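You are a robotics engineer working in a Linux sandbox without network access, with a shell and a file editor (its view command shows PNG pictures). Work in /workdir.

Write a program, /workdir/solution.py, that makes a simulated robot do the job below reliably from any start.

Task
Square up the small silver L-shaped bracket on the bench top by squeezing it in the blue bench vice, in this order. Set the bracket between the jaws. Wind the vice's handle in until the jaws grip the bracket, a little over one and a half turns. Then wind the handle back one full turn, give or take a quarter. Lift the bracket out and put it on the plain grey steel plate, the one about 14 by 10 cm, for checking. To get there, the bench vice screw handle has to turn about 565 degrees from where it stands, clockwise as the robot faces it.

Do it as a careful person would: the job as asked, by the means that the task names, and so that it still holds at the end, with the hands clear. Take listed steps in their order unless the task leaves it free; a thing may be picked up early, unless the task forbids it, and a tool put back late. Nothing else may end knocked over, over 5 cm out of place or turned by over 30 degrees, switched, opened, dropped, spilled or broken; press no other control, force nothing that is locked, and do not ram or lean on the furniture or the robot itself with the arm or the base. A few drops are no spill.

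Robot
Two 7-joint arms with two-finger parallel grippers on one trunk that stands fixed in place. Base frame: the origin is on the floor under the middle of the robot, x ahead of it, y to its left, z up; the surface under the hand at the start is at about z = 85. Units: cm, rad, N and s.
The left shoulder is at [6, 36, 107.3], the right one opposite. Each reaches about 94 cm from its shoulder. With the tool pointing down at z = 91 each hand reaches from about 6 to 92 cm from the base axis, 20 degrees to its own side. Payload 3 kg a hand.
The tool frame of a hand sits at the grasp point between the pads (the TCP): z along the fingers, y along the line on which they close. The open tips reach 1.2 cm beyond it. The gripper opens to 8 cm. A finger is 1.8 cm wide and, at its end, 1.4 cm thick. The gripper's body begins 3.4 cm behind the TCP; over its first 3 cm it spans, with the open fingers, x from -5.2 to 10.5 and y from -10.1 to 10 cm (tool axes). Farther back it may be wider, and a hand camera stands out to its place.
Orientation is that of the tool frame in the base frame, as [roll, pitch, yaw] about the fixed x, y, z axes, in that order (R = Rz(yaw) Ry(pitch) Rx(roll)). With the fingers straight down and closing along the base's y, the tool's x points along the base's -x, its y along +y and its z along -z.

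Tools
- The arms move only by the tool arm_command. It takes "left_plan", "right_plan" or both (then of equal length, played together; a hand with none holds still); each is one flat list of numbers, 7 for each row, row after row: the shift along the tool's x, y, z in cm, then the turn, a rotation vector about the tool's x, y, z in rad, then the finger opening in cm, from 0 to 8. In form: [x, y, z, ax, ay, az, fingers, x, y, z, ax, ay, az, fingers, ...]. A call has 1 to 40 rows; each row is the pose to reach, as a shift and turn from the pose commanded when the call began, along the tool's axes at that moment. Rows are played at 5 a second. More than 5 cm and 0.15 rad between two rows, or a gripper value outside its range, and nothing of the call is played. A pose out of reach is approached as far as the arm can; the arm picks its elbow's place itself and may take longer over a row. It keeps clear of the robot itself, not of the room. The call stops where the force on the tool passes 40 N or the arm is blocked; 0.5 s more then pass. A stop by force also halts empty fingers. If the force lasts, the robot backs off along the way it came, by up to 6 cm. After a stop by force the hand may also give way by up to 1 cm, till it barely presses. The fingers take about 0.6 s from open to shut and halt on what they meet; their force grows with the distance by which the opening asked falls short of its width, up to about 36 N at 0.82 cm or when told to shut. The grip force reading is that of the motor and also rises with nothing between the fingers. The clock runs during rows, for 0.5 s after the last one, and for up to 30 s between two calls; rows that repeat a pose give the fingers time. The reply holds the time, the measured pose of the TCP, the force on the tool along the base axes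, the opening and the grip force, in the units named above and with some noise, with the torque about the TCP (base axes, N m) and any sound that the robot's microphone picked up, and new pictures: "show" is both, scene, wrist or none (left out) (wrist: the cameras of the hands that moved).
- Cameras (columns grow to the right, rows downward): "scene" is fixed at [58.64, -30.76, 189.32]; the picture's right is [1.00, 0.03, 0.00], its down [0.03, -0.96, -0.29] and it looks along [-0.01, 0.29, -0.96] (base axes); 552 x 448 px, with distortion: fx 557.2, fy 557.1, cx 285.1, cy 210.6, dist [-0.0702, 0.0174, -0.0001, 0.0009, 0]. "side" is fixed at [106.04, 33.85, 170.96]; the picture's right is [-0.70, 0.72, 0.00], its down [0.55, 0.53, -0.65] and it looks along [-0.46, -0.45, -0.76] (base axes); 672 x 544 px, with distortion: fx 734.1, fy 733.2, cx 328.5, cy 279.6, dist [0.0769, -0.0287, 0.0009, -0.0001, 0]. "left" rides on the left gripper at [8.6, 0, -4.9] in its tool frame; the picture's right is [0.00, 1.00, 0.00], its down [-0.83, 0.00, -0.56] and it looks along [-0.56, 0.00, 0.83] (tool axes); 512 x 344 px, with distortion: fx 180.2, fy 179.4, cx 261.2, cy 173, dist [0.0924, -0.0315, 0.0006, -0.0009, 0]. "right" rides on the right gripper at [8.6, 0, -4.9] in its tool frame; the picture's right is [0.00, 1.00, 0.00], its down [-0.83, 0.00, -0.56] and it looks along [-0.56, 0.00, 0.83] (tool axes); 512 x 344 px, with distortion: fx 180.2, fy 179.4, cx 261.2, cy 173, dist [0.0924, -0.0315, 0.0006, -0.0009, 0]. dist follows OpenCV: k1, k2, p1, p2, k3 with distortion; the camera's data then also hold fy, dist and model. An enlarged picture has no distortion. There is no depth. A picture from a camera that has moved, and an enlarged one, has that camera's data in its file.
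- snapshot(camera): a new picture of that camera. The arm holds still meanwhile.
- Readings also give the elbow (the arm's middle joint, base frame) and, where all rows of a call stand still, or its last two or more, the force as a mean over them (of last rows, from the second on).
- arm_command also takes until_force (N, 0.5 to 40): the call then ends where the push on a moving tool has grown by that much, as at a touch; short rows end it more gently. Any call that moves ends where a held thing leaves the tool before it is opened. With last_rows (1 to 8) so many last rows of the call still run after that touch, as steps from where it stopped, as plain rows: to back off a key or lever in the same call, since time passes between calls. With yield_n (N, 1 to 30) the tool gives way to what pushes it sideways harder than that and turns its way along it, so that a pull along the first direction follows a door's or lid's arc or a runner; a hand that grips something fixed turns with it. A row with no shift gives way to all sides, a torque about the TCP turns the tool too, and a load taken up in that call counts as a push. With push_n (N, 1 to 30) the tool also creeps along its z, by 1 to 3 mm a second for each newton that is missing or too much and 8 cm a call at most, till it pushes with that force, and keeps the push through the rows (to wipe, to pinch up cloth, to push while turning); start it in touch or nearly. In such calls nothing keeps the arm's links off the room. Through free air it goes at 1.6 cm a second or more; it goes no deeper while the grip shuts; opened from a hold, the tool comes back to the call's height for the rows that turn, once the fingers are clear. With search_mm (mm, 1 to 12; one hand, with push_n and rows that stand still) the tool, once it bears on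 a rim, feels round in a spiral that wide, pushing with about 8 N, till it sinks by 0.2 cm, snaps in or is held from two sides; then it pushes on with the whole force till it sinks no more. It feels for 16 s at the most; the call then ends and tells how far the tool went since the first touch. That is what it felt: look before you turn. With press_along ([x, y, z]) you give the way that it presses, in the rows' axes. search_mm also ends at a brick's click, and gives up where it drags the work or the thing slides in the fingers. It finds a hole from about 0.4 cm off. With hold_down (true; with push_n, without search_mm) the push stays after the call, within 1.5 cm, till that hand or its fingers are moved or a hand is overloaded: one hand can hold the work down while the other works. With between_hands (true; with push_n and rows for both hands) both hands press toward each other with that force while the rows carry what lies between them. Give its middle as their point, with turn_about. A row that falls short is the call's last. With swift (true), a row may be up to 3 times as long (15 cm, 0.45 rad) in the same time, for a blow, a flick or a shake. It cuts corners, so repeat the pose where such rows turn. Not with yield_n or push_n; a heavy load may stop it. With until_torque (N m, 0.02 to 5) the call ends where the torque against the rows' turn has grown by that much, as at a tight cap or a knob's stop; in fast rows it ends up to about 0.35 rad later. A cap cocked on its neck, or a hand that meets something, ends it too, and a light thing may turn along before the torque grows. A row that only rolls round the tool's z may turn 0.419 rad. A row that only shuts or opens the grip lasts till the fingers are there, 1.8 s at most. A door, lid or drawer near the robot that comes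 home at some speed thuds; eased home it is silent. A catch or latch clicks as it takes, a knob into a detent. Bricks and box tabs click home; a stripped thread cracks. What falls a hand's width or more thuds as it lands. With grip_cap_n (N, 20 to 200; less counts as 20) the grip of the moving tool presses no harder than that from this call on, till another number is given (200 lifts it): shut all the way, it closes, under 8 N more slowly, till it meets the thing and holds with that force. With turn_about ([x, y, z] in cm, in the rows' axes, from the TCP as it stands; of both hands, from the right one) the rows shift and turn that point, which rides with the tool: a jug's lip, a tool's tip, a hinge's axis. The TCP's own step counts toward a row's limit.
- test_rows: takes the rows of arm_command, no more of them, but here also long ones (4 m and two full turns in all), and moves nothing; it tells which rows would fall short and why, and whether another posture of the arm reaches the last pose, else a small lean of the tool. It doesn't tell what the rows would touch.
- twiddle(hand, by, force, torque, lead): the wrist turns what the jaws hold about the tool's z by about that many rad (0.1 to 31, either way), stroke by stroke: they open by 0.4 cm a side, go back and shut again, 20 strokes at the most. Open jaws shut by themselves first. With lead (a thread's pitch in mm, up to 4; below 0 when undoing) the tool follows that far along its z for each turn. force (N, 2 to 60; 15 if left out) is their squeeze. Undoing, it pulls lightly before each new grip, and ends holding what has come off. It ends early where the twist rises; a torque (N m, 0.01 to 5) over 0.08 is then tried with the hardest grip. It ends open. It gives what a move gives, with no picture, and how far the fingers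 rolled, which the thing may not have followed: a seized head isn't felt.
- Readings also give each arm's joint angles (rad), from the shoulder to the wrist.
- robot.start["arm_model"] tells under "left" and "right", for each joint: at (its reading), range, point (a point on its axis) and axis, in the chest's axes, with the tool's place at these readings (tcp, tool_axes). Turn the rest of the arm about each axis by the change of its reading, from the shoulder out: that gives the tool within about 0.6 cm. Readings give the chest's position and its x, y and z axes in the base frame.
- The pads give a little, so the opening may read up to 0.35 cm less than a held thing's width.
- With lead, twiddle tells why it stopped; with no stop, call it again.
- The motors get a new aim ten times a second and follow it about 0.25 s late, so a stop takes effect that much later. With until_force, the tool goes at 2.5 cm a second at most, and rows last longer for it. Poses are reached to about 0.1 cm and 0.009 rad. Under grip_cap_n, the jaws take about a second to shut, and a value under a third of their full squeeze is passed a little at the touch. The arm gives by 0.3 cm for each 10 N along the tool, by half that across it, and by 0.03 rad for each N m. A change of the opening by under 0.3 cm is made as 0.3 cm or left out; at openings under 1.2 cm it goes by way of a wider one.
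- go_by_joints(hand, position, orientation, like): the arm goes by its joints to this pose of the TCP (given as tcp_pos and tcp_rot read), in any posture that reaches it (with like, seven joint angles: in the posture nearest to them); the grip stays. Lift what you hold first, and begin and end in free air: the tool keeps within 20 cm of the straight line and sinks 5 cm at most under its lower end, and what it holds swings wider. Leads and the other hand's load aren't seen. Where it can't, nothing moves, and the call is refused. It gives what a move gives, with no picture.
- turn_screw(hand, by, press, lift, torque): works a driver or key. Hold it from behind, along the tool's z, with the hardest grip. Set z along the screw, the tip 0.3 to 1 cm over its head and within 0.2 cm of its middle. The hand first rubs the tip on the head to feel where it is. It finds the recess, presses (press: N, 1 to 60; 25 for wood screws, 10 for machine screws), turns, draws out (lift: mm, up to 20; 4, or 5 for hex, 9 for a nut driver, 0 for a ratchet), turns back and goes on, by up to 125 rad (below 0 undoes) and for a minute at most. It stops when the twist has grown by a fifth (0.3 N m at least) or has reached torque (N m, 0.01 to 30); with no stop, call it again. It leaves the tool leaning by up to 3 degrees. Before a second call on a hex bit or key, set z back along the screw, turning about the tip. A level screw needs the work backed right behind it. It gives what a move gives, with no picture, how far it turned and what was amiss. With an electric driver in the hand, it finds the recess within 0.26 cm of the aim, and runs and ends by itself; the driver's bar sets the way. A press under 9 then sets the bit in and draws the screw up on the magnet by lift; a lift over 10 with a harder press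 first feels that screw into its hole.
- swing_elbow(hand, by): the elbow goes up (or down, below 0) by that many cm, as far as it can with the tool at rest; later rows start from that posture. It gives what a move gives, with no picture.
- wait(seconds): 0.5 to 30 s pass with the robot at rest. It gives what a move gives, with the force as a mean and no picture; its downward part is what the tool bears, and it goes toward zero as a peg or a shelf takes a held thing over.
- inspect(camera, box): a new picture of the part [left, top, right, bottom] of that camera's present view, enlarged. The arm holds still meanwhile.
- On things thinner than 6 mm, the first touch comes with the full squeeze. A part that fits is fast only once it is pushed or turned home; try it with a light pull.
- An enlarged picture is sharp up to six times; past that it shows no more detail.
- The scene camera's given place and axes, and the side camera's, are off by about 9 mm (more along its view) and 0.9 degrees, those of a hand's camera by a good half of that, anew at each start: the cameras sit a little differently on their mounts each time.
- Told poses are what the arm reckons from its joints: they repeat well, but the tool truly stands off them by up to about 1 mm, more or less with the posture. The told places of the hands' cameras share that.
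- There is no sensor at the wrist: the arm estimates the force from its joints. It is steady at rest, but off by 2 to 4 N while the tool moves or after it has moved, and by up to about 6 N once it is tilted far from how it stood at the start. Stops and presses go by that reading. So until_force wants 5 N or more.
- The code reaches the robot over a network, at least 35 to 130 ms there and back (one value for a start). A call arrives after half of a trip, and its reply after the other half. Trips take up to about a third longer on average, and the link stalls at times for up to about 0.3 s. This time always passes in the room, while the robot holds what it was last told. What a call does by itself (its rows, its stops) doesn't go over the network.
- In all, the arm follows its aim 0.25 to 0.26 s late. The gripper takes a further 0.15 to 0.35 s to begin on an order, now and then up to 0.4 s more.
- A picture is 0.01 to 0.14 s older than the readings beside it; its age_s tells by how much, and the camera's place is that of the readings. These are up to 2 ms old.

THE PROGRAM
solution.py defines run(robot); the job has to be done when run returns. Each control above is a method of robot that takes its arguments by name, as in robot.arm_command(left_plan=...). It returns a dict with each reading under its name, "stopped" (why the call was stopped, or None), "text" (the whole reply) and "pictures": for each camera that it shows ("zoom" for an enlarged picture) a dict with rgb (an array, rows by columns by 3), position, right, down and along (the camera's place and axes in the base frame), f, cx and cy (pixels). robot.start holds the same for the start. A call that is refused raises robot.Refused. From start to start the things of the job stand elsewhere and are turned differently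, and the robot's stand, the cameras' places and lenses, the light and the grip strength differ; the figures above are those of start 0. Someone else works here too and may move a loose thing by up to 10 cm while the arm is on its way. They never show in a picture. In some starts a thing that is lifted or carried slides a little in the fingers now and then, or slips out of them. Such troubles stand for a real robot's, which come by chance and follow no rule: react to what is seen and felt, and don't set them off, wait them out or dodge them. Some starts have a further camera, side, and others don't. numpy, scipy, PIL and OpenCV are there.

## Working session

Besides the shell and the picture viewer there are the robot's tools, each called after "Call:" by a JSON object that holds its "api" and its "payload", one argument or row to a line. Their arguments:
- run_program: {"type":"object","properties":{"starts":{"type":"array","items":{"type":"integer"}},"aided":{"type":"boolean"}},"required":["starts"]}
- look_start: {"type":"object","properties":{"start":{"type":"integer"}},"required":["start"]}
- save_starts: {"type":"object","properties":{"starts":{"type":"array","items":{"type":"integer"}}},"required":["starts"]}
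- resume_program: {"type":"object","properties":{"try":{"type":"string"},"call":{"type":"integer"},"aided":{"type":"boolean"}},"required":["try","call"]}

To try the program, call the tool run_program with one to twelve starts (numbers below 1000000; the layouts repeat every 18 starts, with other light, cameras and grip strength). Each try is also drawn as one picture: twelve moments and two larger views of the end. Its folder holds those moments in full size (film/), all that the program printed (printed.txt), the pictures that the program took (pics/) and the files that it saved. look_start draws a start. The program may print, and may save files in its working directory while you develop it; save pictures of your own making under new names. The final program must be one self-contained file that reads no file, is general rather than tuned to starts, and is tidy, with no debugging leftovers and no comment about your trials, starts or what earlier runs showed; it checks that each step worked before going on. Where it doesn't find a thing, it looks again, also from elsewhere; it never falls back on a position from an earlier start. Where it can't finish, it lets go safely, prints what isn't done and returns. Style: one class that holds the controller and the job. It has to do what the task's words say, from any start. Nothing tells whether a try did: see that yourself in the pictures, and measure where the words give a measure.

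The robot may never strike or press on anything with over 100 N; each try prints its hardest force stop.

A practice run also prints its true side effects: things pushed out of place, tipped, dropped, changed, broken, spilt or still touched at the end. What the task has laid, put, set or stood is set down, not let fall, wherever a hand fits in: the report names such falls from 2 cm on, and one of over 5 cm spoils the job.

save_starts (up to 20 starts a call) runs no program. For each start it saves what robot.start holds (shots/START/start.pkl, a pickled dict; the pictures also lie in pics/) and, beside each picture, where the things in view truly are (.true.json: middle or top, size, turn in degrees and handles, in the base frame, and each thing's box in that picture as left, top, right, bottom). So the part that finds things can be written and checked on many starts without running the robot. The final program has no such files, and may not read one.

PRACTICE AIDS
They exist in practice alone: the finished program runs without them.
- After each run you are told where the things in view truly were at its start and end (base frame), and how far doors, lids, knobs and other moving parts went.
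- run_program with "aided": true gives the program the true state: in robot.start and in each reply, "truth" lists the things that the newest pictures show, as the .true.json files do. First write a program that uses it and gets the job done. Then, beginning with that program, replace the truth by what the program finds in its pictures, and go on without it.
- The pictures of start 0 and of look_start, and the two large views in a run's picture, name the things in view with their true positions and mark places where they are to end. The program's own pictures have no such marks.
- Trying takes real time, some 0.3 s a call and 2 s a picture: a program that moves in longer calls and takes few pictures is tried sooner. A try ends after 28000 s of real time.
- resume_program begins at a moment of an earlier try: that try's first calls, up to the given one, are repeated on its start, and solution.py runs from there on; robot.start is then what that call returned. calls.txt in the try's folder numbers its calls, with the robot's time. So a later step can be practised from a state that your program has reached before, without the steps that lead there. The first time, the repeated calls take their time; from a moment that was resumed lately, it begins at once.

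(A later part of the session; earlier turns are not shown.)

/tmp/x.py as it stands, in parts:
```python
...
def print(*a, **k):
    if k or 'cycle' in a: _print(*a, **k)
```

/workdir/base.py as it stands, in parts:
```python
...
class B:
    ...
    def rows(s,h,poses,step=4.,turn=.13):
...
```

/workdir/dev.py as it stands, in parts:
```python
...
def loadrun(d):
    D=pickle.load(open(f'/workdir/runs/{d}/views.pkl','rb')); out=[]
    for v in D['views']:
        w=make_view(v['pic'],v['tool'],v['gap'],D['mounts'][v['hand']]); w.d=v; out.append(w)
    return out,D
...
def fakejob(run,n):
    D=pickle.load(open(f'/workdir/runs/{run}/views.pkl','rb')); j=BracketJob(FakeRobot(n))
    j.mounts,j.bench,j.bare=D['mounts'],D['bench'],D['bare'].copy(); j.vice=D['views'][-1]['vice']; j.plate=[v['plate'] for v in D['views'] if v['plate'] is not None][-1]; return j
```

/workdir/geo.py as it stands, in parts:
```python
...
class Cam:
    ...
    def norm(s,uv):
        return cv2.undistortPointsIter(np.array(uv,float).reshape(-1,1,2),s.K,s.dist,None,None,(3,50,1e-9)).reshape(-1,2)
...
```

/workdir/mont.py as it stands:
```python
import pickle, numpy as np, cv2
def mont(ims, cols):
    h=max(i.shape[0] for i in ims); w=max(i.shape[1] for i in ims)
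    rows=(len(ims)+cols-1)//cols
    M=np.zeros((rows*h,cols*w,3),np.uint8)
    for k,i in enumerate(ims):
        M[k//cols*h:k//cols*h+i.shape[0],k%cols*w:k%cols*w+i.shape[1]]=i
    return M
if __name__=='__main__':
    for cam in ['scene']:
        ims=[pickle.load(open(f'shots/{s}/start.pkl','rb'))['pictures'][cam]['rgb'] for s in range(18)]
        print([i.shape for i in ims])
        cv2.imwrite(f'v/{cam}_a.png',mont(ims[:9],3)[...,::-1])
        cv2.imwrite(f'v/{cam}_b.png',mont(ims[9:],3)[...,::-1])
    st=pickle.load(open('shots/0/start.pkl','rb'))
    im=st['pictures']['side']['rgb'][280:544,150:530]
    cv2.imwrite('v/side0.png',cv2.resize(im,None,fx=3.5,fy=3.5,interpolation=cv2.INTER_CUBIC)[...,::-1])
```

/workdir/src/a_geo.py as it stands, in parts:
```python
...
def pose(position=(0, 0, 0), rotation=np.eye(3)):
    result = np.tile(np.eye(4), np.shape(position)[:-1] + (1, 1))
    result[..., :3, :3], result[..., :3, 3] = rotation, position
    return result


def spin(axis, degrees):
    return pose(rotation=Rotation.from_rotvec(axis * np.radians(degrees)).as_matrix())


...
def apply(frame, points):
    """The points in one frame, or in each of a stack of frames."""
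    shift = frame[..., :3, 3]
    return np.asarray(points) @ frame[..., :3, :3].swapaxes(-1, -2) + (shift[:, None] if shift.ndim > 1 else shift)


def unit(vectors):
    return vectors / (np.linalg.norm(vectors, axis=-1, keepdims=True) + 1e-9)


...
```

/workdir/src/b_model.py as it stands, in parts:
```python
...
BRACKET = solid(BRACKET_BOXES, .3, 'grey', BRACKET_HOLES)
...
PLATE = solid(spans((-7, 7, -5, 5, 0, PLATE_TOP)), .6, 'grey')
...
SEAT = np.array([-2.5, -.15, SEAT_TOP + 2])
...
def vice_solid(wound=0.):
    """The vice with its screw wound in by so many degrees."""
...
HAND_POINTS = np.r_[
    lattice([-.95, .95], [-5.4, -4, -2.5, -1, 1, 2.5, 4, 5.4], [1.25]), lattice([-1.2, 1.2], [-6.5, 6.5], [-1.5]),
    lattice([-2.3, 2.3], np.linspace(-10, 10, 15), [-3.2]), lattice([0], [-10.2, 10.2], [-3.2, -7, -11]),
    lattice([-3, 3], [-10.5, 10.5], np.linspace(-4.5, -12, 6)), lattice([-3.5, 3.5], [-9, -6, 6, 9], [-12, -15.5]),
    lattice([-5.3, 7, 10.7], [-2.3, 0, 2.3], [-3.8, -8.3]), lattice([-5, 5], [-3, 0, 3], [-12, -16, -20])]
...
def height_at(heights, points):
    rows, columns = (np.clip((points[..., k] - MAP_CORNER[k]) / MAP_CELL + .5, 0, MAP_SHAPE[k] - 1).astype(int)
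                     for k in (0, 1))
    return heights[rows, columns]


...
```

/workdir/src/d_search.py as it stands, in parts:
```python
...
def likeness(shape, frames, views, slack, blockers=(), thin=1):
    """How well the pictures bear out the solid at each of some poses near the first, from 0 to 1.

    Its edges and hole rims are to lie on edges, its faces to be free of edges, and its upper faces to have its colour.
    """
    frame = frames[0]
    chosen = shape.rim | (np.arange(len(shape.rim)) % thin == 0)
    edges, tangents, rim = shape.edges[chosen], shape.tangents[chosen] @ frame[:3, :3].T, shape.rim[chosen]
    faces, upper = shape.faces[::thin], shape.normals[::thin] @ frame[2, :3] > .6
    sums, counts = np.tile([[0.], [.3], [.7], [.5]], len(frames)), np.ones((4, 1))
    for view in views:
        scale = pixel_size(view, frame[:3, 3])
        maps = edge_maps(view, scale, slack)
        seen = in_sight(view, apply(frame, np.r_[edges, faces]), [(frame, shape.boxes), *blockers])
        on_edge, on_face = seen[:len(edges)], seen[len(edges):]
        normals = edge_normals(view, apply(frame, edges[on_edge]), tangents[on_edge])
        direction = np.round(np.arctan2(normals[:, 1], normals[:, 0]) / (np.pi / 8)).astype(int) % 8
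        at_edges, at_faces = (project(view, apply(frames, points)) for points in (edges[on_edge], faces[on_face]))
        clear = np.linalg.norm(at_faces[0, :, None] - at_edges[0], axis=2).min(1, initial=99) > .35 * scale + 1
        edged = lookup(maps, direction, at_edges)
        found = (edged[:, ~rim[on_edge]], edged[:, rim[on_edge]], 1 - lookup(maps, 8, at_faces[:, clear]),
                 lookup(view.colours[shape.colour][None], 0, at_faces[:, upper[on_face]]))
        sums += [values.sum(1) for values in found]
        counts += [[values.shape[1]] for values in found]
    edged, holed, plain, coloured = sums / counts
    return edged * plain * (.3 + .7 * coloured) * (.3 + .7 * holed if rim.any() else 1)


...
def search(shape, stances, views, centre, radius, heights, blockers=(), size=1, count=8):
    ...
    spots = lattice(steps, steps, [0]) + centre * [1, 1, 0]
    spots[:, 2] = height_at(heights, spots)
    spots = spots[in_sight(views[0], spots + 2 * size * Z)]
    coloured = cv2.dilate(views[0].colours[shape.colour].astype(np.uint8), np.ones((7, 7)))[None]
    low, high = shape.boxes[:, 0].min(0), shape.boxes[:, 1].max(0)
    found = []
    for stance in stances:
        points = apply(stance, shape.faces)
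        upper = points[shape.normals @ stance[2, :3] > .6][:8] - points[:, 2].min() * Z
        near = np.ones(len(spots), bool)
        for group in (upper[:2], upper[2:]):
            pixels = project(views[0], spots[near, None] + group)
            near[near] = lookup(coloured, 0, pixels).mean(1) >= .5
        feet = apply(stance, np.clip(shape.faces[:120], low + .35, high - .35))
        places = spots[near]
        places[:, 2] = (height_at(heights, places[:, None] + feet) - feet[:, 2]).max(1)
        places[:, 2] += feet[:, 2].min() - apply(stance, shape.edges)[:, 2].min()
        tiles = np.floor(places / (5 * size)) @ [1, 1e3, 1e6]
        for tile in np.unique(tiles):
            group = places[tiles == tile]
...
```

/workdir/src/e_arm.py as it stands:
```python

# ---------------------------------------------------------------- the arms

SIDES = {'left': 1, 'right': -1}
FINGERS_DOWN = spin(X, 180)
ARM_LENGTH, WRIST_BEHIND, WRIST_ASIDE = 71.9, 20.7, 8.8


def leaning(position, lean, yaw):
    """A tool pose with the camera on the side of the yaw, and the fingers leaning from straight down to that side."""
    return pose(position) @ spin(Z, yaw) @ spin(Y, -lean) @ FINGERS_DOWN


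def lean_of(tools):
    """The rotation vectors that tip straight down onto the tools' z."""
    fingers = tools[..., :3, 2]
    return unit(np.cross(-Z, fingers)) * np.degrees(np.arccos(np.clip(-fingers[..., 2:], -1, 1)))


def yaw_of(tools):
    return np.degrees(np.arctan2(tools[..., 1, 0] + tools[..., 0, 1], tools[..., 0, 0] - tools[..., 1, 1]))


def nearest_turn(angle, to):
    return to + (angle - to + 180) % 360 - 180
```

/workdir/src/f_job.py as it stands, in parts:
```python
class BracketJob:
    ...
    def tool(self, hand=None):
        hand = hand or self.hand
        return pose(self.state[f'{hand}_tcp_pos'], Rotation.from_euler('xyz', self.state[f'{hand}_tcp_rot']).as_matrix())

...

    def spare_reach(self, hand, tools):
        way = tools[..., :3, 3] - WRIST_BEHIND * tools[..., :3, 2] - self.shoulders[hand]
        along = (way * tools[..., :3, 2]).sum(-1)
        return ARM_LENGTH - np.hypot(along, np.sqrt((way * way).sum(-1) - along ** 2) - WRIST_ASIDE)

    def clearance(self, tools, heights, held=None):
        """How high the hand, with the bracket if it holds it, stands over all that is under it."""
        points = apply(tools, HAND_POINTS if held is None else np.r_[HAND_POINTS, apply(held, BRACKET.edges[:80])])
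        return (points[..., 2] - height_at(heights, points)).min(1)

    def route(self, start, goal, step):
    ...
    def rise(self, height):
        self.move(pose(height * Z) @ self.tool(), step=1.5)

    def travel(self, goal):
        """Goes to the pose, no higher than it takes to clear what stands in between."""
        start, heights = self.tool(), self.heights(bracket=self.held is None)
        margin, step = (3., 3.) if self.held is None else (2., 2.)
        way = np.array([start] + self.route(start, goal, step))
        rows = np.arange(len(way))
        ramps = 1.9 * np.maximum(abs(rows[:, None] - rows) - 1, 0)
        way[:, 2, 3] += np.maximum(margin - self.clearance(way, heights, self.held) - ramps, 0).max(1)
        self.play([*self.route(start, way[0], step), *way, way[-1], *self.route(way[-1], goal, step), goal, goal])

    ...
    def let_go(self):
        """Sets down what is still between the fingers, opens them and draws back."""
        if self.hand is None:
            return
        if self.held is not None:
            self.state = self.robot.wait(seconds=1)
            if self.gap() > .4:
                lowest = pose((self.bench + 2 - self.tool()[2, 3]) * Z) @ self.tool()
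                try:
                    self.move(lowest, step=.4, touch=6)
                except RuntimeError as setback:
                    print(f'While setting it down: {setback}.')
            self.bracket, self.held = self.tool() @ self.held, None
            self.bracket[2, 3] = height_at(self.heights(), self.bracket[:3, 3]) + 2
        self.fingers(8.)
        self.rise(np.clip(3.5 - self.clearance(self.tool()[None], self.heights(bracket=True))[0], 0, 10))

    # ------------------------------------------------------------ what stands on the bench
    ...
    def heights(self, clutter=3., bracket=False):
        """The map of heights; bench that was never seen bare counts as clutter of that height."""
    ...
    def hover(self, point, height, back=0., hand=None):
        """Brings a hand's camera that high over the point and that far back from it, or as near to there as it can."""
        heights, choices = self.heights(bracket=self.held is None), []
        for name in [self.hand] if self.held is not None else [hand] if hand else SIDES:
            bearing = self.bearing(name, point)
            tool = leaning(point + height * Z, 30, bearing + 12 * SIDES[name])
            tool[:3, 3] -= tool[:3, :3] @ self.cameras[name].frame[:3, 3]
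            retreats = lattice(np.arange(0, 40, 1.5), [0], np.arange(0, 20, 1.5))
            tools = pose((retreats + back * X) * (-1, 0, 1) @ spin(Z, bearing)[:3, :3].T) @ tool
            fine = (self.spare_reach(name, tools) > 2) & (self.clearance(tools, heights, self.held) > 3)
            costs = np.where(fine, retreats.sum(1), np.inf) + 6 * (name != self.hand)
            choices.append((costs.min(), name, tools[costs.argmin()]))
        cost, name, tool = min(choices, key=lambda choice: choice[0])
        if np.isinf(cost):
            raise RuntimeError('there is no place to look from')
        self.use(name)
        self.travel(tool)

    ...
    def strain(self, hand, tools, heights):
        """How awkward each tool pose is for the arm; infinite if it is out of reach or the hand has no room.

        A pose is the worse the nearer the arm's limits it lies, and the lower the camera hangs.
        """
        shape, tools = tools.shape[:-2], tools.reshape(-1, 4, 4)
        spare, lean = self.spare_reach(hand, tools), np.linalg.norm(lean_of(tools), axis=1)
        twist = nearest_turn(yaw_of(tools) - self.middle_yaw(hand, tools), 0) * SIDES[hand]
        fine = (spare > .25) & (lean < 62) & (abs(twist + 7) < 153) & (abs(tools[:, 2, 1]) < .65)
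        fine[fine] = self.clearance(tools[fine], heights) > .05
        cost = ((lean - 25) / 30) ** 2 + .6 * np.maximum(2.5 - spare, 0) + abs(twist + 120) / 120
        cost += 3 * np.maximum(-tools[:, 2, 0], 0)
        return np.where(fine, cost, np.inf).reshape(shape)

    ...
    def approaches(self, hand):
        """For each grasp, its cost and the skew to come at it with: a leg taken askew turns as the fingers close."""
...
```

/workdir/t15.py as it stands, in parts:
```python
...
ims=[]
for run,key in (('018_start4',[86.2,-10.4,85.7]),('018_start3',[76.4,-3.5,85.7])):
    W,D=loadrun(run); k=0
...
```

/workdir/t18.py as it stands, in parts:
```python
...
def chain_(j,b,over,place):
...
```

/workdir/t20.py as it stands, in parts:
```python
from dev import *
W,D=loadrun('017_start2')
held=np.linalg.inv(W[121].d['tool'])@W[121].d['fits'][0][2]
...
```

View /workdir/v/a.png

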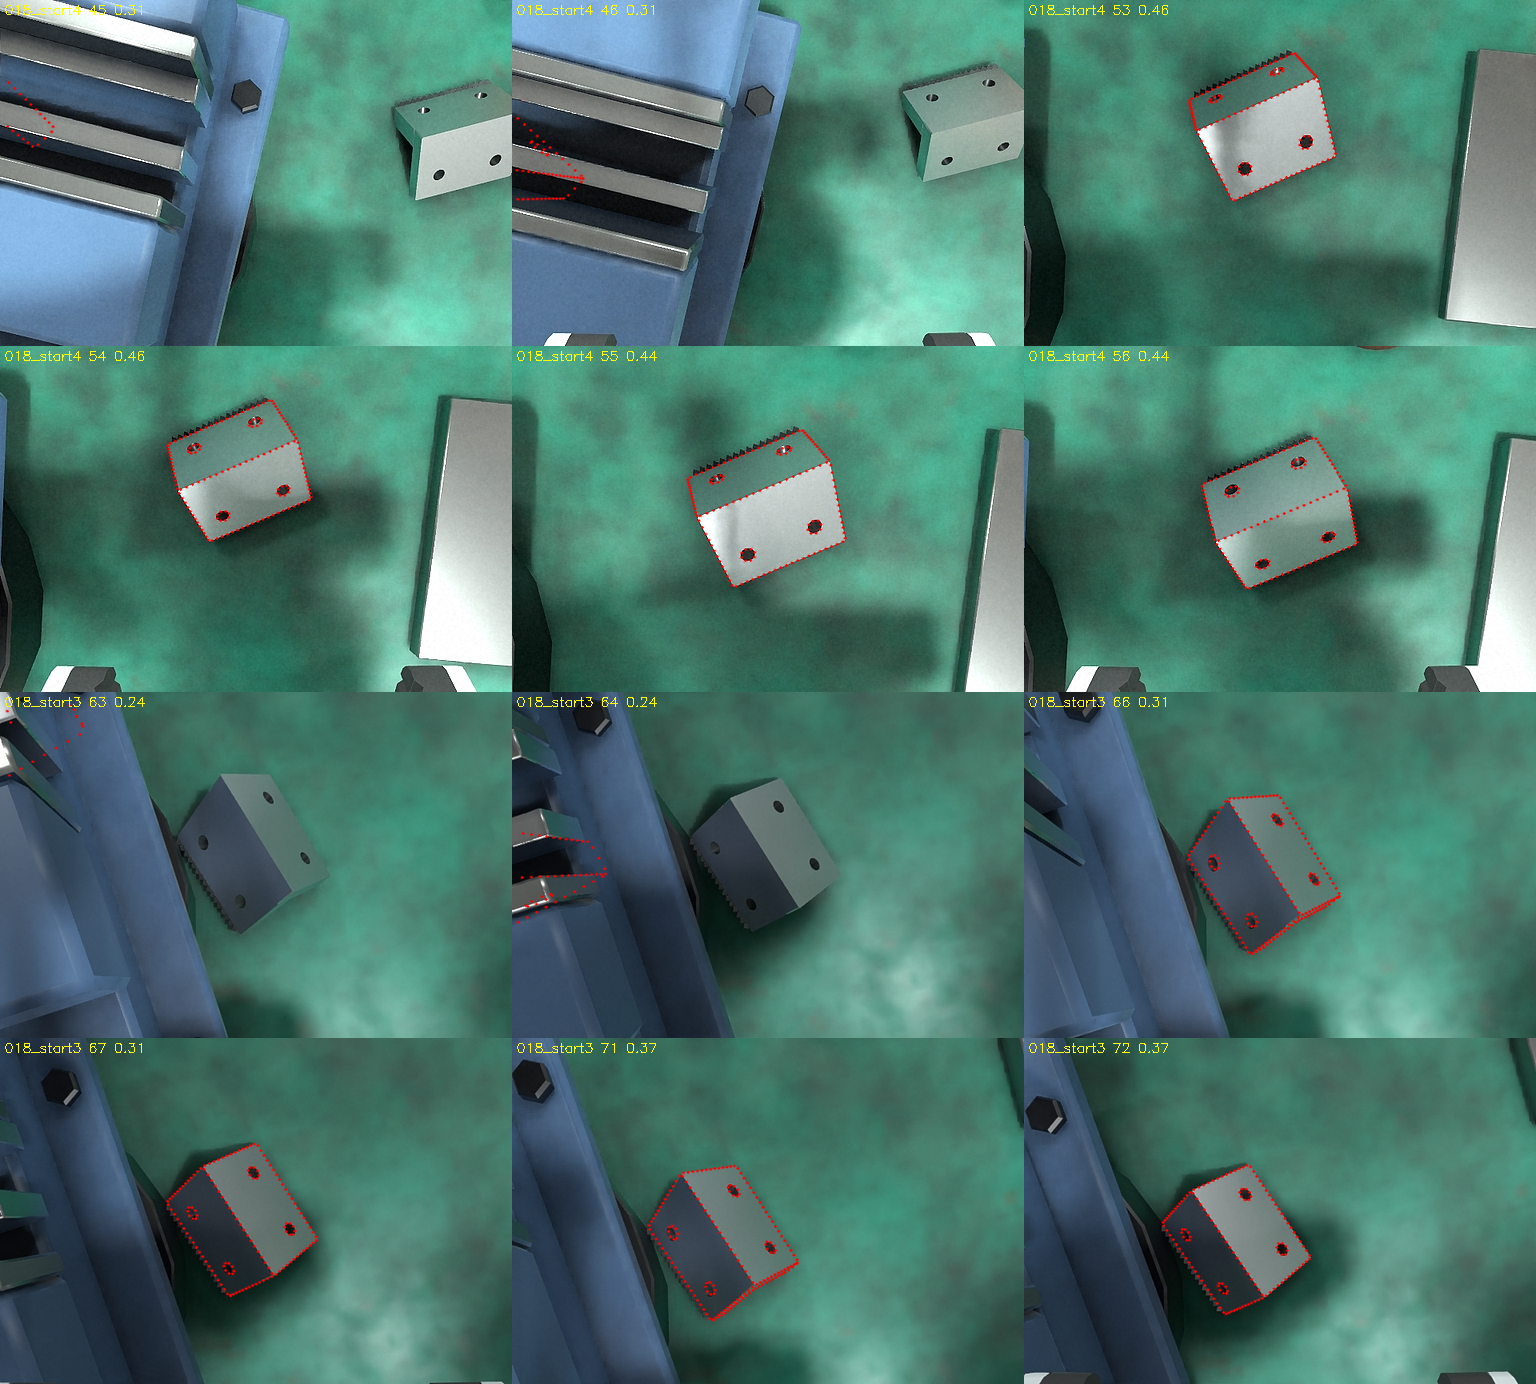

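```bash
cd /workdir; grep -v "polish br 1 \[[0-9]*, \|polish br 9\|^> find_br\|^> exam" runs/018_start3/log.txt | sed 's/np\.int64//; s/np\.float64//g; s/  */ /g' | cut -c1-190 | grep -B18 -A12 "X put the arm met"; grep -n "TRUE bench vice screw" runs/018_start3/log.txt | head; cat > t22.py <<'E'
from dev import *
import sys
for run,n,o in (('011_start12',12,0),('011_start17',17,5)):
    j=fakejob(run,n); H0=j.heights(); j.heights=lambda *a,**k:H0
    for name,tip,z in (('upright',np.eye(4),2),('roof',spin(Y,135),.71),('end',spin(X,90),3)):
      print(run,name,'graspable headings of 8; cols y',*np.arange(2,-15,-2)+o)
      for x in np.arange(96,62,-3)+o:
        row=''
        for y in np.arange(2,-15,-2)+o:
            ok=fits=0
            for hd in range(10,360,45):
                j.bracket=b=pose((x,y,j.bench+z))@spin(Z,hd)@tip
                if (height_at(H0,apply(b,BRACKET.edges))>j.bench+2.5).mean()>.05: continue
                fits+=1; ok+=any(np.isfinite(j.approaches(h)[0]).any() for h in SIDES)
            row+=' %d/%d'%(ok,fits) if fits else '  # '
        print('%3d'%x,row,flush=True)
E
time python3 t22.py
```

```text
 c211 t351 r n9 [72.33, 2.89, 106.24] F [-0.7, -1.9, 0.4] gap 8.0 [ 0.2 0.5 0.4 1.6 -0.6 0.6 -2.6] 
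< examine (np.True_, '[77.03 4.46 96.6 ] [-179. 61.5 -15.2]', '') cpu1
< examine (np.True_, '[77.03 4.46 96.6 ] [-179. 61.5 -15.2]', '') cpu22
> pick vice
< choose ('left', (97), '[ 73. -15. 87.6] [ 0. 30. -30.]', False) cpu0
 c214 t356 r n21 [54.03, -37.01, 115.89] F [-0.5, 0.4, -0.7] gap 8.0 [-0.3 -0.3 0.3 2.1 0.1 1.3 -3.5] 
 c215 t362 joints [53.99, -37.02, 115.92] [ 0. -0.3 -0. 2.1 -0. 1.3 -0. ] None
 c217 t367 l n21 [77.48, 4.2, 102.87] F [-1.8, 0.0, 0.0] gap 8.0 [ 0.3 0.5 0.1 1.7 -0.4 0.4 0.4] 
 polish br 1 [60] 0.55 [77.03 4.6 96.56] [177.9 61.5 -18.7]
 c220 t370 l n12g [77.53, 4.47, 98.34] F [-0.7, 0.3, 1.7] gap 8.0 [ 0.3 0.6 0.1 1.7 -0.4 0.3 0.4] 
 polish br 1 [61] 0.61 [77.06 4.61 96.55] [178.2 61.5 -18.4]
 c222 t372 l n3 [77.54, 4.47, 98.36] F [-0.8, 0.5, 1.6] gap 6.0 [ 0.3 0.6 0.1 1.7 -0.4 0.3 0.4] 
 TRUE rough bracket ([77.0, 4.6, 96.6], -106.0, 118)
 polish br 1 [62] 0.55 [77.05 4.64 96.57] [178. 61.7 -18.4]
< pick ('[1.47 0.05 1.15] [179.2 -82.5 0.8]', 6.0) cpu1
> put vice
< choose ('left', (0), '[ 73. -15. 87.6] [ 0. 30. -30.]', False) cpu0
 c225 t377 l n22 [74.69, -4.44, 98.27] F [-0.2, 0.6, -1.5] gap 6.0 [ 0.3 0.7 0.3 1.6 -0.9 0.2 -0.7] stopped in row 19 (left hand): the arm was blocked (forearm on something outside); the com
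< X put the arm met something
> let_go
 c228 t382 l n31g [74.69, -4.44, 94.32] F [-0.8, -0.2, -1.8] gap 6.0 [ 0.3 0.7 0.2 1.6 -1. 0.1 -0.6] stopped in row 13 (left hand): the force on the tool changed by as much as was asked; the
 c229 t383 l n3 [74.67, -4.44, 94.35] F [0.0, -1.0, 1.2] gap 8.0 [ 0.3 0.7 0.2 1.6 -1. 0.1 -0.6] 
 c231 t385 l n6 [74.67, -4.36, 99.16] F [-0.4, 0.9, -0.5] gap 8.0 [ 0.2 0.7 0.3 1.6 -0.9 0.2 -0.7] 
 c233 t390 l n20 [66.02, 1.04, 97.41] F [-0.6, -0.3, 0.0] gap 8.0 [-0.1 0.5 0.7 1.9 -1. 0.4 -2.2] 
 TRUE rough bracket ([76.4, -3.5, 85.7], -165.0, 135)
 TRUE bench vice screw handle (-27.8, [[52.8, 12.6, 99.4]])
 c236 t392 l n9 [71.16, -1.93, 100.94] F [-1.4, 0.3, 0.8] gap 8.0 [-0.1 0.6 0.7 1.7 -0.9 0.6 -2.3] 
< examine (np.False_, '[75.98 -3.41 86.87] [-86.3 45.9 -13.2]', '') cpu14
 c239 t409 l n9 [71.18, -1.83, 108.37] F [-0.5, 0.0, -0.7] gap 8.0 [-0.1 0.5 0.8 1.6 -0.8 0.7 -2.5] 
 polish br 1 [65] 0.30 [ 78.89 -23.33 88.07] [0. 0. 0.7]
 polish br 1 [65] 0.33 [76.74 -4.36 86.87] [ 0. 0. -74.9]
6:    TRUE bench vice screw handle (-0.0, [[52.8, 10.0, 100.0]])
279:    TRUE bench vice screw handle (-27.8, [[52.8, 12.6, 99.4]])
011_start12 upright graspable headings of 8; cols y 2 0 -2 -4 -6 -8 -10 -12 -14
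 96  0/8 0/8 0/8 0/8 0/8 0/7  #   #   # 
 93  0/8 0/8 0/8 2/8 5/8 6/8 5/6 2/2  # 
 90   #  0/1 1/4 4/8 7/8 7/8 8/8 8/8 8/8
 87   #   #  1/2 6/8 8/8 8/8 8/8 8/8 8/8
 84   #   #  1/1 6/8 8/8 8/8 8/8 8/8 8/8
 81   #   #  1/1 8/8 8/8 8/8 8/8 8/8 8/8
 78   #   #  1/1 8/8 8/8 8/8 8/8 8/8 8/8
 75   #   #  1/1 8/8 8/8 8/8 8/8 8/8 8/8
 72   #   #   #  8/8 8/8 8/8 8/8 8/8 8/8
 69   #   #   #  8/8 8/8 8/8 8/8 8/8 8/8
 66   #   #   #  8/8 8/8 8/8 8/8 8/8 8/8
 63   #   #  2/2 8/8 8/8 8/8 8/8 8/8 8/8
011_start12 roof graspable headings of 8; cols y 2 0 -2 -4 -6 -8 -10 -12 -14
 96  0/8 0/8 0/8 0/8 0/8 0/6  #   #   # 
 93  0/8 0/8 0/8 0/8 0/8 0/8 0/6  #   # 
 90   #   #  0/4 0/8 0/8 2/8 2/8 2/8 4/8
 87   #   #   #  0/8 2/8 4/8 4/8 6/8 6/8
 84   #   #   #  0/8 2/8 4/8 6/8 6/8 6/8
 81   #   #   #  2/8 4/8 8/8 8/8 8/8 8/8
 78   #   #   #  2/8 4/8 8/8 8/8 8/8 8/8
 75   #   #   #  2/8 4/8 8/8 8/8 8/8 8/8
 72   #   #   #  2/8 6/8 8/8 8/8 8/8 8/8
 69   #   #   #  2/8 6/8 8/8 8/8 8/8 8/8
 66   #   #   #  4/8 6/8 8/8 8/8 8/8 8/8
 63   #   #   #  4/8 8/8 8/8 8/8 8/8 8/8
011_start12 end graspable headings of 8; cols y 2 0 -2 -4 -6 -8 -10 -12 -14
 96  0/8 0/8 0/8 0/8 0/8 1/8 2/2  #   # 
 93  0/8 0/8 0/8 3/8 4/8 4/8 5/8 3/5 1/2
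 90   #  0/2 1/8 3/8 5/8 5/8 7/8 7/8 7/8
 87   #   #  2/5 4/8 5/8 8/8 8/8 8/8 8/8
 84   #   #  2/5 6/8 6/8 7/8 8/8 8/8 8/8
 81   #   #  3/5 6/8 7/8 8/8 8/8 8/8 8/8
 78   #   #  4/5 7/8 8/8 8/8 8/8 8/8 8/8
 75   #   #  2/4 8/8 8/8 8/8 8/8 8/8 8/8
 72   #   #  1/2 8/8 8/8 8/8 8/8 8/8 8/8
 69   #   #  2/2 8/8 8/8 8/8 8/8 8/8 8/8
 66   #   #  2/2 8/8 8/8 8/8 8/8 8/8 8/8
 63   #  1/1 4/4 8/8 8/8 8/8 8/8 8/8 8/8
011_start17 upright graspable headings of 8; cols y 7 5 3 1 -1 -3 -5 -7 -9
101  0/8 0/8 0/8 0/8 0/8 0/7  #   #   # 
 98  0/8 0/8 0/8 0/8 0/8 0/8 0/7 0/2 0/1
 95   #  0/1 0/4 0/8 0/8 0/8 3/8 4/8 5/8
 92   #   #  0/2 1/8 5/8 6/8 6/8 7/8 8/8
 89   #   #  0/1 4/8 7/8 8/8 8/8 8/8 8/8
 86   #   #  1/1 5/8 7/8 8/8 8/8 8/8 8/8
 83   #   #  1/1 6/8 8/8 8/8 8/8 8/8 8/8
 80   #   #  1/1 7/8 8/8 8/8 8/8 8/8 8/8
 77   #   #  1/1 8/8 8/8 8/8 8/8 8/8 8/8
 74   #   #  1/1 8/8 8/8 8/8 8/8 8/8 8/8
 71   #   #  1/1 8/8 8/8 8/8 8/8 8/8 8/8
 68   #   #  3/3 8/8 8/8 8/8 8/8 8/8 8/8
011_start17 roof graspable headings of 8; cols y 7 5 3 1 -1 -3 -5 -7 -9
101  0/8 0/8 0/8 0/8 0/8 0/6  #   #   # 
 98  0/8 0/8 0/8 0/8 0/8 0/8 0/6 0/2  # 
 95   #   #  0/4 0/8 0/8 0/8 0/8 0/8 0/8
 92   #   #   #  0/8 0/8 0/8 2/8 2/8 2/8
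 89   #   #   #  0/8 0/8 0/8 2/8 2/8 4/8
 86   #   #   #  0/8 2/8 4/8 4/8 6/8 6/8
 83   #   #   #  0/8 2/8 4/8 6/8 6/8 6/8
 80   #   #   #  0/8 4/8 6/8 8/8 8/8 8/8
 77   #   #   #  4/8 4/8 8/8 8/8 8/8 8/8
 74   #   #   #  4/8 4/8 8/8 8/8 8/8 8/8
 71   #   #   #  4/8 4/8 8/8 8/8 8/8 8/8
 68   #   #  2/2 4/8 8/8 8/8 8/8 8/8 8/8
011_start17 end graspable headings of 8; cols y 7 5 3 1 -1 -3 -5 -7 -9
101  0/8 0/8 0/8 0/8 0/8 0/8 0/2  #   # 
 98  0/8 0/8 0/8 0/8 0/8 0/8 0/8 0/5 0/4
 95   #  0/2 0/8 0/8 0/8 0/8 0/8 3/8 5/8
 92   #   #  0/5 3/8 4/8 4/8 5/8 6/8 6/8
 89   #   #  2/5 3/8 4/8 5/8 7/8 7/8 7/8
 86   #   #  2/5 4/8 5/8 5/8 8/8 8/8 8/8
 83   #   #  2/5 5/8 7/8 8/8 8/8 8/8 8/8
 80   #   #  2/5 7/8 7/8 8/8 8/8 8/8 8/8
 77   #   #  5/5 8/8 8/8 8/8 8/8 8/8 8/8
 74   #   #  5/5 8/8 8/8 8/8 8/8 8/8 8/8
 71   #   #  5/5 8/8 8/8 8/8 8/8 8/8 8/8
 68   #  1/1 8/8 8/8 8/8 8/8 8/8 8/8 8/8
real	0m19.443s
user	0m19.491s
sys	0m0.096s
```

```bash
cd /workdir; python3 - <<'E'
def sub(f,a,b):
    s=open(f).read(); assert s.count(a)==1,(f,a,s.count(a)); open(f,'w').write(s.replace(a,b))
f='src/f_job.py'
sub(f,'''    def spare_reach(self, hand, tools):
        way = tools[..., :3, 3] - WRIST_BEHIND * tools[..., :3, 2] - self.shoulders[hand]
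        along = (way * tools[..., :3, 2]).sum(-1)
        return ARM_LENGTH - np.hypot(along, np.sqrt((way * way).sum(-1) - along ** 2) - WRIST_ASIDE)

    def clearance(self, tools, heights, held=None):
        """How high the hand, with the bracket if it holds it, stands over all that is under it."""
        points = apply(tools, HAND_POINTS if held is None else np.r_[HAND_POINTS, apply(held, BRACKET.edges[:80])])
        return (points[..., 2] - height_at(heights, points)).min(1)
''','''    def wrists(self, hand, tools):
        """Where the forearm ends: behind the tool, and to the side of it that faces the shoulder."""
        fingers = tools[:, :3, 2]
        behind = tools[:, :3, 3] - WRIST_BEHIND * fingers
        return behind + WRIST_ASIDE * unit(np.cross(np.cross(fingers, self.shoulders[hand] - behind), fingers))

    def spare_reach(self, hand, tools):
        return ARM_LENGTH - np.linalg.norm(self.wrists(hand, tools) - self.shoulders[hand], axis=1)

    def clearance(self, hand, tools, heights, held=None):
        """How high forearm and hand, with the bracket if it is held, stand over all that is under them."""
        wrists = self.wrists(hand, tools)
        along = unit(self.shoulders[hand] - wrists)
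        side = unit(np.cross(Z, along))
        forearms = apply(pose(wrists, np.stack([along, side, np.cross(along, side)], -1)), FOREARM_POINTS)
        hands = apply(tools, HAND_POINTS if held is None else np.r_[HAND_POINTS, apply(held, BRACKET.edges[:80])])
        points = np.concatenate([forearms, hands], 1)
        return (points[..., 2] - height_at(heights, points)).min(1)
''')
sub(f,"self.clearance(way, heights, self.held)","self.clearance(self.hand, way, heights, self.held)")
sub(f,"""        self.rise(np.clip(3.5 - self.clearance(self.tool()[None], self.heights(bracket=True))[0], 0, 10))
""","""        clearance = self.clearance(self.hand, self.tool()[None], self.heights(bracket=True))[0]
        self.rise(np.clip(3.5 - clearance, 0, 10))
""")
sub(f,"self.clearance(tools, heights, self.held) > 3","self.clearance(name, tools, heights, self.held) > 3")
sub(f,"self.clearance(tools[fine], heights)","self.clearance(hand, tools[fine], heights)")
sub('src/e_arm.py',"""ARM_LENGTH, WRIST_BEHIND, WRIST_ASIDE = 71.9, 20.7, 8.8
""","""ARM_LENGTH, WRIST_BEHIND, WRIST_ASIDE = 71.9, 20.7, 8.8
FOREARM_POINTS = np.array([(x, y, -np.sqrt(7 ** 2 - y ** 2 - min(x, 0) ** 2))
                           for x in np.arange(-2.5, 26, 2.5) for y in range(-6, 7, 2)])
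""")
E
cat > t23.py <<'E'
from dev import *
import re
# forearm-only clearance along recorded views (tool poses)
HP=HAND_POINTS
import dev
for run,n in (('011_start12',12),('011_start17',17),('010_start5',5),('014_start13',13),('017_start2',2),('018_start3',3),('018_start4',4)):
    j=fakejob(run,n); W,D=loadrun(run); out=[]
    dev.HAND_POINTS=HP[-1:]
    for i,v in enumerate(W):
        if v.d['vice'] is None: continue
        j.crank=v.d['ang']; c=j.clearance(v.d['hand'],v.d['tool'][None],j.heights())[0]
        out.append((round(c,1),i,v.d['hand'][0],int(np.linalg.norm(lean_of(v.d['tool']))),tuple(v.d['tool'][:3,3].round().astype(int).tolist())))
    print(run,*[str(o).replace('np.float64','') for o in sorted(out)[:5]])
E
python3 t23.py
```

```text
011_start12 ((8.2), 17, 'r', 29, (83, -11, 88)) ((8.2), 18, 'r', 30, (83, -11, 88)) ((10.3), 19, 'r', 29, (78, 10, 100)) ((10.7), 27, 'r', 29, (78, 10, 98)) ((10.7), 28, 'r', 29, (78, 10, 98))
011_start17 ((5.2), 43, 'r', 37, (71, -8, 88)) ((5.2), 44, 'r', 37, (71, -8, 88)) ((6.8), 17, 'r', 37, (88, -6, 88)) ((6.8), 18, 'r', 37, (88, -6, 88)) ((7.6), 19, 'r', 37, (77, -6, 90))
010_start5 ((9.4), 27, 'r', 22, (72, -17, 88)) ((9.4), 28, 'r', 22, (72, -17, 88)) ((10.0), 17, 'r', 22, (78, -16, 88)) ((10.0), 18, 'r', 22, (78, -16, 88)) ((10.1), 22, 'r', 22, (77, -16, 88))
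014_start13 ((-3.1), 11, 'l', 22, (72, -11, 88)) ((-3.1), 12, 'l', 22, (72, -11, 88)) ((-3.1), 21, 'l', 22, (72, -11, 88)) ((-3.1), 22, 'l', 22, (72, -11, 88)) ((-3.0), 16, 'l', 22, (72, -11, 88))
017_start2 ((1.1), 122, 'l', 27, (59, -8, 89)) ((5.1), 148, 'r', 46, (78, -19, 88)) ((5.1), 149, 'r', 46, (78, -19, 88)) ((6.3), 126, 'r', 29, (57, -9, 88)) ((6.3), 127, 'r', 29, (57, -9, 88))
018_start3 ((2.1), 61, 'l', 35, (78, 4, 98)) ((2.1), 62, 'l', 35, (78, 4, 98)) ((3.3), 71, 'l', 30, (67, -2, 98)) ((3.4), 63, 'l', 29, (66, 1, 97)) ((3.4), 66, 'l', 29, (67, 0, 97))
018_start4 ((3.0), 70, 'r', 59, (83, -12, 90)) ((4.5), 82, 'r', 42, (60, -18, 89)) ((5.0), 31, 'r', 42, (72, -12, 89)) ((6.9), 98, 'r', 37, (85, -26, 89)) ((6.9), 99, 'r', 37, (85, -26, 89))
```

```bash
cd /workdir; cat > t24.py <<'E'
from t18 import *
for run,n,c in (('011_start12',12,(85,-11)),('011_start17',17,(90,-6)),('010_start5',5,(80,-16)),('010_start8',8,(80,-6))):
    j=fakejob(run,n)
    j.crank=0
    for d in ((0,0),(4,4),(-7,3),(3,-7)):
      for hd in (0,90,180):
        print(n,d,hd,'vice',*chain_(j,pose((c[0]+d[0],c[1]+d[1],j.bench+2))@spin(Z,hd),False,'vice'),sep=' ')
    j.crank=215
    for hd in (0,180): print(n,'in vice',hd,*chain_(j,j.vice@pose(SEAT)@spin(Z,hd),0,'plate'))
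E
python3 t24.py
```

```text
12 (0, 0) 0 vice r6 lean29>29 hd0
12 (0, 0) 90 vice r1 lean29>29 (82,-12,30,0,t0) r6 lean29>29 hd0
12 (0, 0) 180 vice r6 lean37>37 hd-180
12 (4, 4) 0 vice r1 lean29>29 (82,-12,-60,0,t0) r6 lean29>29 hd0
12 (4, 4) 90 vice r1 lean29>29 (82,-9,30,0,t0) r6 lean29>29 hd0
12 (4, 4) 180 vice r1 lean39>39 (82,-12,30,0,t0) r6 lean29>29 hd0
12 (-7, 3) 0 vice r1 lean19>19 (79,-9,30,0,t0) r6 lean29>29 hd0
12 (-7, 3) 90 vice r6 lean29>29 hd0
12 (-7, 3) 180 vice r1 lean9>9 (70,-18,-60,0,t0) l6 lean22>22 hd0
12 (3, -7) 0 vice r6 lean29>29 hd0
12 (3, -7) 90 vice r1 lean29>29 (82,-12,30,0,t0) r6 lean29>29 hd0
12 (3, -7) 180 vice r6 lean37>37 hd-180
12 in vice 0 r6 lean29>29 hd0
12 in vice 180 r6 lean37>37 hd-180
17 (0, 0) 0 vice r6 lean37>37 (82,-6,0,0,t0) l6 lean29>29 hd0
17 (0, 0) 90 vice r1 lean39>39 (76,-12,120,0,t0) l6 lean29>29 hd-180
17 (0, 0) 180 vice r6 lean44>44 (79,-6,180,0,t0) l6 lean29>29 hd-180
17 (4, 4) 0 vice X
17 (4, 4) 90 vice r1 lean49>49 (76,-12,120,0,t0) l6 lean29>29 hd-180
17 (4, 4) 180 vice X
17 (-7, 3) 0 vice l6 lean29>29 hd0
17 (-7, 3) 90 vice r1 lean29>29 (73,-9,120,0,t0) l6 lean22>22 hd-180
17 (-7, 3) 180 vice r6 lean29>29 (79,-6,180,0,t0) l6 lean29>29 hd-180
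17 (3, -7) 0 vice r6 lean37>37 (82,-6,0,0,t0) l6 lean29>29 hd0
17 (3, -7) 90 vice r1 lean29>29 (76,-12,120,0,t0) l6 lean29>29 hd-180
17 (3, -7) 180 vice r6 lean52>52 (79,-6,180,0,t0) l6 lean29>29 hd-180
17 in vice 0 l6 lean22>22 (79,-6,0,0,t0) r6 lean22>22 hd0
17 in vice 180 l6 lean22>22 (73,-3,180,0,t0) r6 lean29>29 hd-180
5 (0, 0) 0 vice r6 lean22>22 hd-0
5 (0, 0) 90 vice r6 lean14>14 hd180
5 (0, 0) 180 vice r6 lean22>22 hd180
5 (4, 4) 0 vice r1 lean9>9 hd-0
5 (4, 4) 90 vice r6 lean14>14 hd-0
5 (4, 4) 180 vice r1 lean29>29 (82,-15,120,0,t0) r6 lean22>22 hd180
5 (-7, 3) 0 vice r1 lean9>9 hd-0
5 (-7, 3) 90 vice r6 lean22>22 hd180
5 (-7, 3) 180 vice r1 lean19>19 hd180
5 (3, -7) 0 vice r6 lean22>22 hd-0
5 (3, -7) 90 vice r6 lean14>14 hd180
5 (3, -7) 180 vice r6 lean22>22 hd180
5 in vice 0 r6 lean22>22 hd0
5 in vice 180 r6 lean22>22 hd-180
8 (0, 0) 0 vice r6 lean29>29 hd0
8 (0, 0) 90 vice l1 lean19>19 hd-180
8 (0, 0) 180 vice r6 lean37>37 hd-180
8 (4, 4) 0 vice r1 lean29>29 (67,-9,-60,0,t0) l6 lean22>22 hd0
8 (4, 4) 90 vice r1 lean29>29 (70,-9,120,0,t0) l6 lean22>22 hd-180
8 (4, 4) 180 vice r1 lean29>29 (70,-9,120,0,t0) l6 lean22>22 hd-180
8 (-7, 3) 0 vice l1 lean9>9 hd0
8 (-7, 3) 90 vice l6 lean0>0 hd0
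8 (-7, 3) 180 vice l1 lean19>19 hd-180
8 (3, -7) 0 vice r6 lean29>29 hd0
8 (3, -7) 90 vice r6 lean22>22 hd0
8 (3, -7) 180 vice r6 lean37>37 hd-180
8 in vice 0 r6 lean29>29 hd-0
8 in vice 180 r6 lean37>37 hd180
```

```bash
cd /workdir; python3 - <<'E'
def sub(f,a,b):
    s=open(f).read(); assert s.count(a)==1,(f,a,s.count(a)); open(f,'w').write(s.replace(a,b))
f='src/d_search.py'
sub(f,"shape.normals[::thin] @ frame[2, :3] > .6","shape.normals[::thin] @ frame[2, :3] > .9")
sub(f,"[[0.], [.3], [.7], [.5]]","[[0.], [.3], [.7], [.8]]")
sub(f,"and its upper faces to have its colour.","and its level faces to have its colour.")
sub(f,"""        upper = points[shape.normals @ stance[2, :3] > .6][:8] - points[:, 2].min() * Z
""","""        upper = points[shape.normals @ stance[2, :3] > .9][:8] - points[:, 2].min() * Z
""")
sub(f,"""        for group in (upper[:2], upper[2:]):
""","""        for group in (upper[:2], upper[2:]) if len(upper) > 2 else ():
""")
sub(f,"""    edged, holed, plain, coloured = sums / counts
""","""    edged, holed, plain, coloured = sums / counts; likeness.parts = edged, holed, plain, coloured
""")
E
cat > t25.py <<'E'
from dev import *
for run in ('018_start4','018_start3','017_start2','011_start12'):
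    W,D=loadrun(run); rows=[]
    for i,v in enumerate(W[:-1]):
        if 'fits' in v.d and 'fits' in W[i+1].d and v.d['fits'][-1][0]=='br' and v.d['fits'][-1][1]==W[i+1].d['fits'][-1][1]:
            t=W[i+1].d['truth'].get('rough bracket'); f=v.d['fits'][-1][2]
            if t is None: continue
            bl=[(v.d['vice'],vice_solid().boxes),(v.d['plate'],PLATE.boxes)]
            s=likeness(BRACKET,f[None],[W[i+1],v],.1,bl)[0]
            rows.append((np.linalg.norm(f[:3,3]-t[0])<.6,t[2],i,v.d['fits'][-1][1],s,np.ravel(likeness.parts),apply(f,BRACKET.edges)[:,2].min()))
    last=None
    for r in sorted(rows,key=lambda r:(r[0],r[1],r[4])):
        key=(r[0],r[1] if r[0] else 0,round(r[4]*12))
        if key!=last: print(run,'TRUE ' if r[0] else 'false','tilt',r[1],'view',r[2],'%.2f -> %.2f'%r[3:5],r[5],'low %.1f'%r[6])
        last=key
E
python3 t25.py
```

```text
018_start4 false tilt 90 view 113 0.48 -> 0.52 [0.85 0.88 0.7  0.93] low 88.3
018_start4 false tilt 135 view 50 0.18 -> 0.18 [0.64 0.61 0.52 0.62] low 95.7
018_start4 false tilt 135 view 62 0.22 -> 0.22 [0.55 0.37 0.81 0.8 ] low 84.2
018_start4 false tilt 135 view 45 0.31 -> 0.41 [0.71 0.66 0.89 0.8 ] low 95.7
018_start4 TRUE  tilt 0 view 14 0.65 -> 0.65 [0.81 0.88 0.89 0.98] low 84.9
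018_start4 TRUE  tilt 0 view 106 0.74 -> 0.74 [0.87 0.86 0.95 0.99] low 95.1
018_start4 TRUE  tilt 15 view 100 0.64 -> 0.64 [0.79 0.82 0.92 0.99] low 84.9
018_start4 TRUE  tilt 90 view 19 0.57 -> 0.57 [0.75 0.75 0.93 0.99] low 84.9
018_start4 TRUE  tilt 90 view 26 0.64 -> 0.64 [0.84 0.76 0.92 0.98] low 84.8
018_start4 TRUE  tilt 90 view 129 0.80 -> 0.80 [0.92 0.91 0.94 0.98] low 84.9
018_start4 TRUE  tilt 135 view 55 0.44 -> 0.60 [0.77 0.9  0.97 0.8 ] low 85.0
018_start3 false tilt 90 view 19 0.29 -> 0.39 [0.68 0.69 0.85 0.8 ] low 95.6
018_start3 false tilt 135 view 91 0.17 -> 0.19 [0.39 0.48 0.81 0.9 ] low 84.8
018_start3 false tilt 135 view 93 0.21 -> 0.23 [0.44 0.49 0.84 0.95] low 84.5
018_start3 false tilt 135 view 63 0.24 -> 0.31 [0.53 0.76 0.83 0.8 ] low 96.4
018_start3 false tilt 135 view 153 0.44 -> 0.39 [0.56 0.74 0.99 0.8 ] low 81.3
018_start3 TRUE  tilt 0 view 41 0.62 -> 0.62 [0.79 0.76 0.96 0.98] low 95.2
018_start3 TRUE  tilt 0 view 14 0.63 -> 0.63 [0.79 0.86 0.89 0.98] low 84.9
018_start3 TRUE  tilt 0 view 32 0.77 -> 0.77 [0.89 0.91 0.93 0.98] low 95.2
018_start3 TRUE  tilt 90 view 23 0.64 -> 0.64 [0.89 0.71 0.91 1.  ] low 84.8
018_start3 TRUE  tilt 119 view 58 0.61 -> 0.53 [0.77 0.73 0.98 0.8 ] low 95.3
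018_start3 TRUE  tilt 119 view 56 0.64 -> 0.55 [0.8  0.76 0.97 0.8 ] low 95.3
018_start3 TRUE  tilt 135 view 73 0.27 -> 0.44 [0.62 0.78 0.99 0.8 ] low 84.9
018_start3 TRUE  tilt 135 view 66 0.31 -> 0.49 [0.67 0.8  0.98 0.8 ] low 85.0
017_start2 TRUE  tilt 0 view 105 0.55 -> 0.55 [0.82 0.76 0.8  0.99] low 86.2
017_start2 TRUE  tilt 0 view 14 0.63 -> 0.63 [0.79 0.86 0.9  0.98] low 84.9
017_start2 TRUE  tilt 0 view 36 0.73 -> 0.73 [0.85 0.88 0.95 0.98] low 95.1
017_start2 TRUE  tilt 90 view 110 0.48 -> 0.48 [0.71 0.68 0.89 0.97] low 85.0
017_start2 TRUE  tilt 90 view 143 0.54 -> 0.55 [0.71 0.78 0.92 0.98] low 84.9
017_start2 TRUE  tilt 90 view 117 0.64 -> 0.64 [0.84 0.78 0.9  0.99] low 84.8
011_start12 TRUE  tilt 0 view 37 0.56 -> 0.56 [0.77 0.8  0.86 0.99] low 86.2
011_start12 TRUE  tilt 0 view 44 0.64 -> 0.64 [0.84 0.83 0.87 0.99] low 86.1
011_start12 TRUE  tilt 0 view 29 0.72 -> 0.72 [0.86 0.87 0.94 0.98] low 85.0
```

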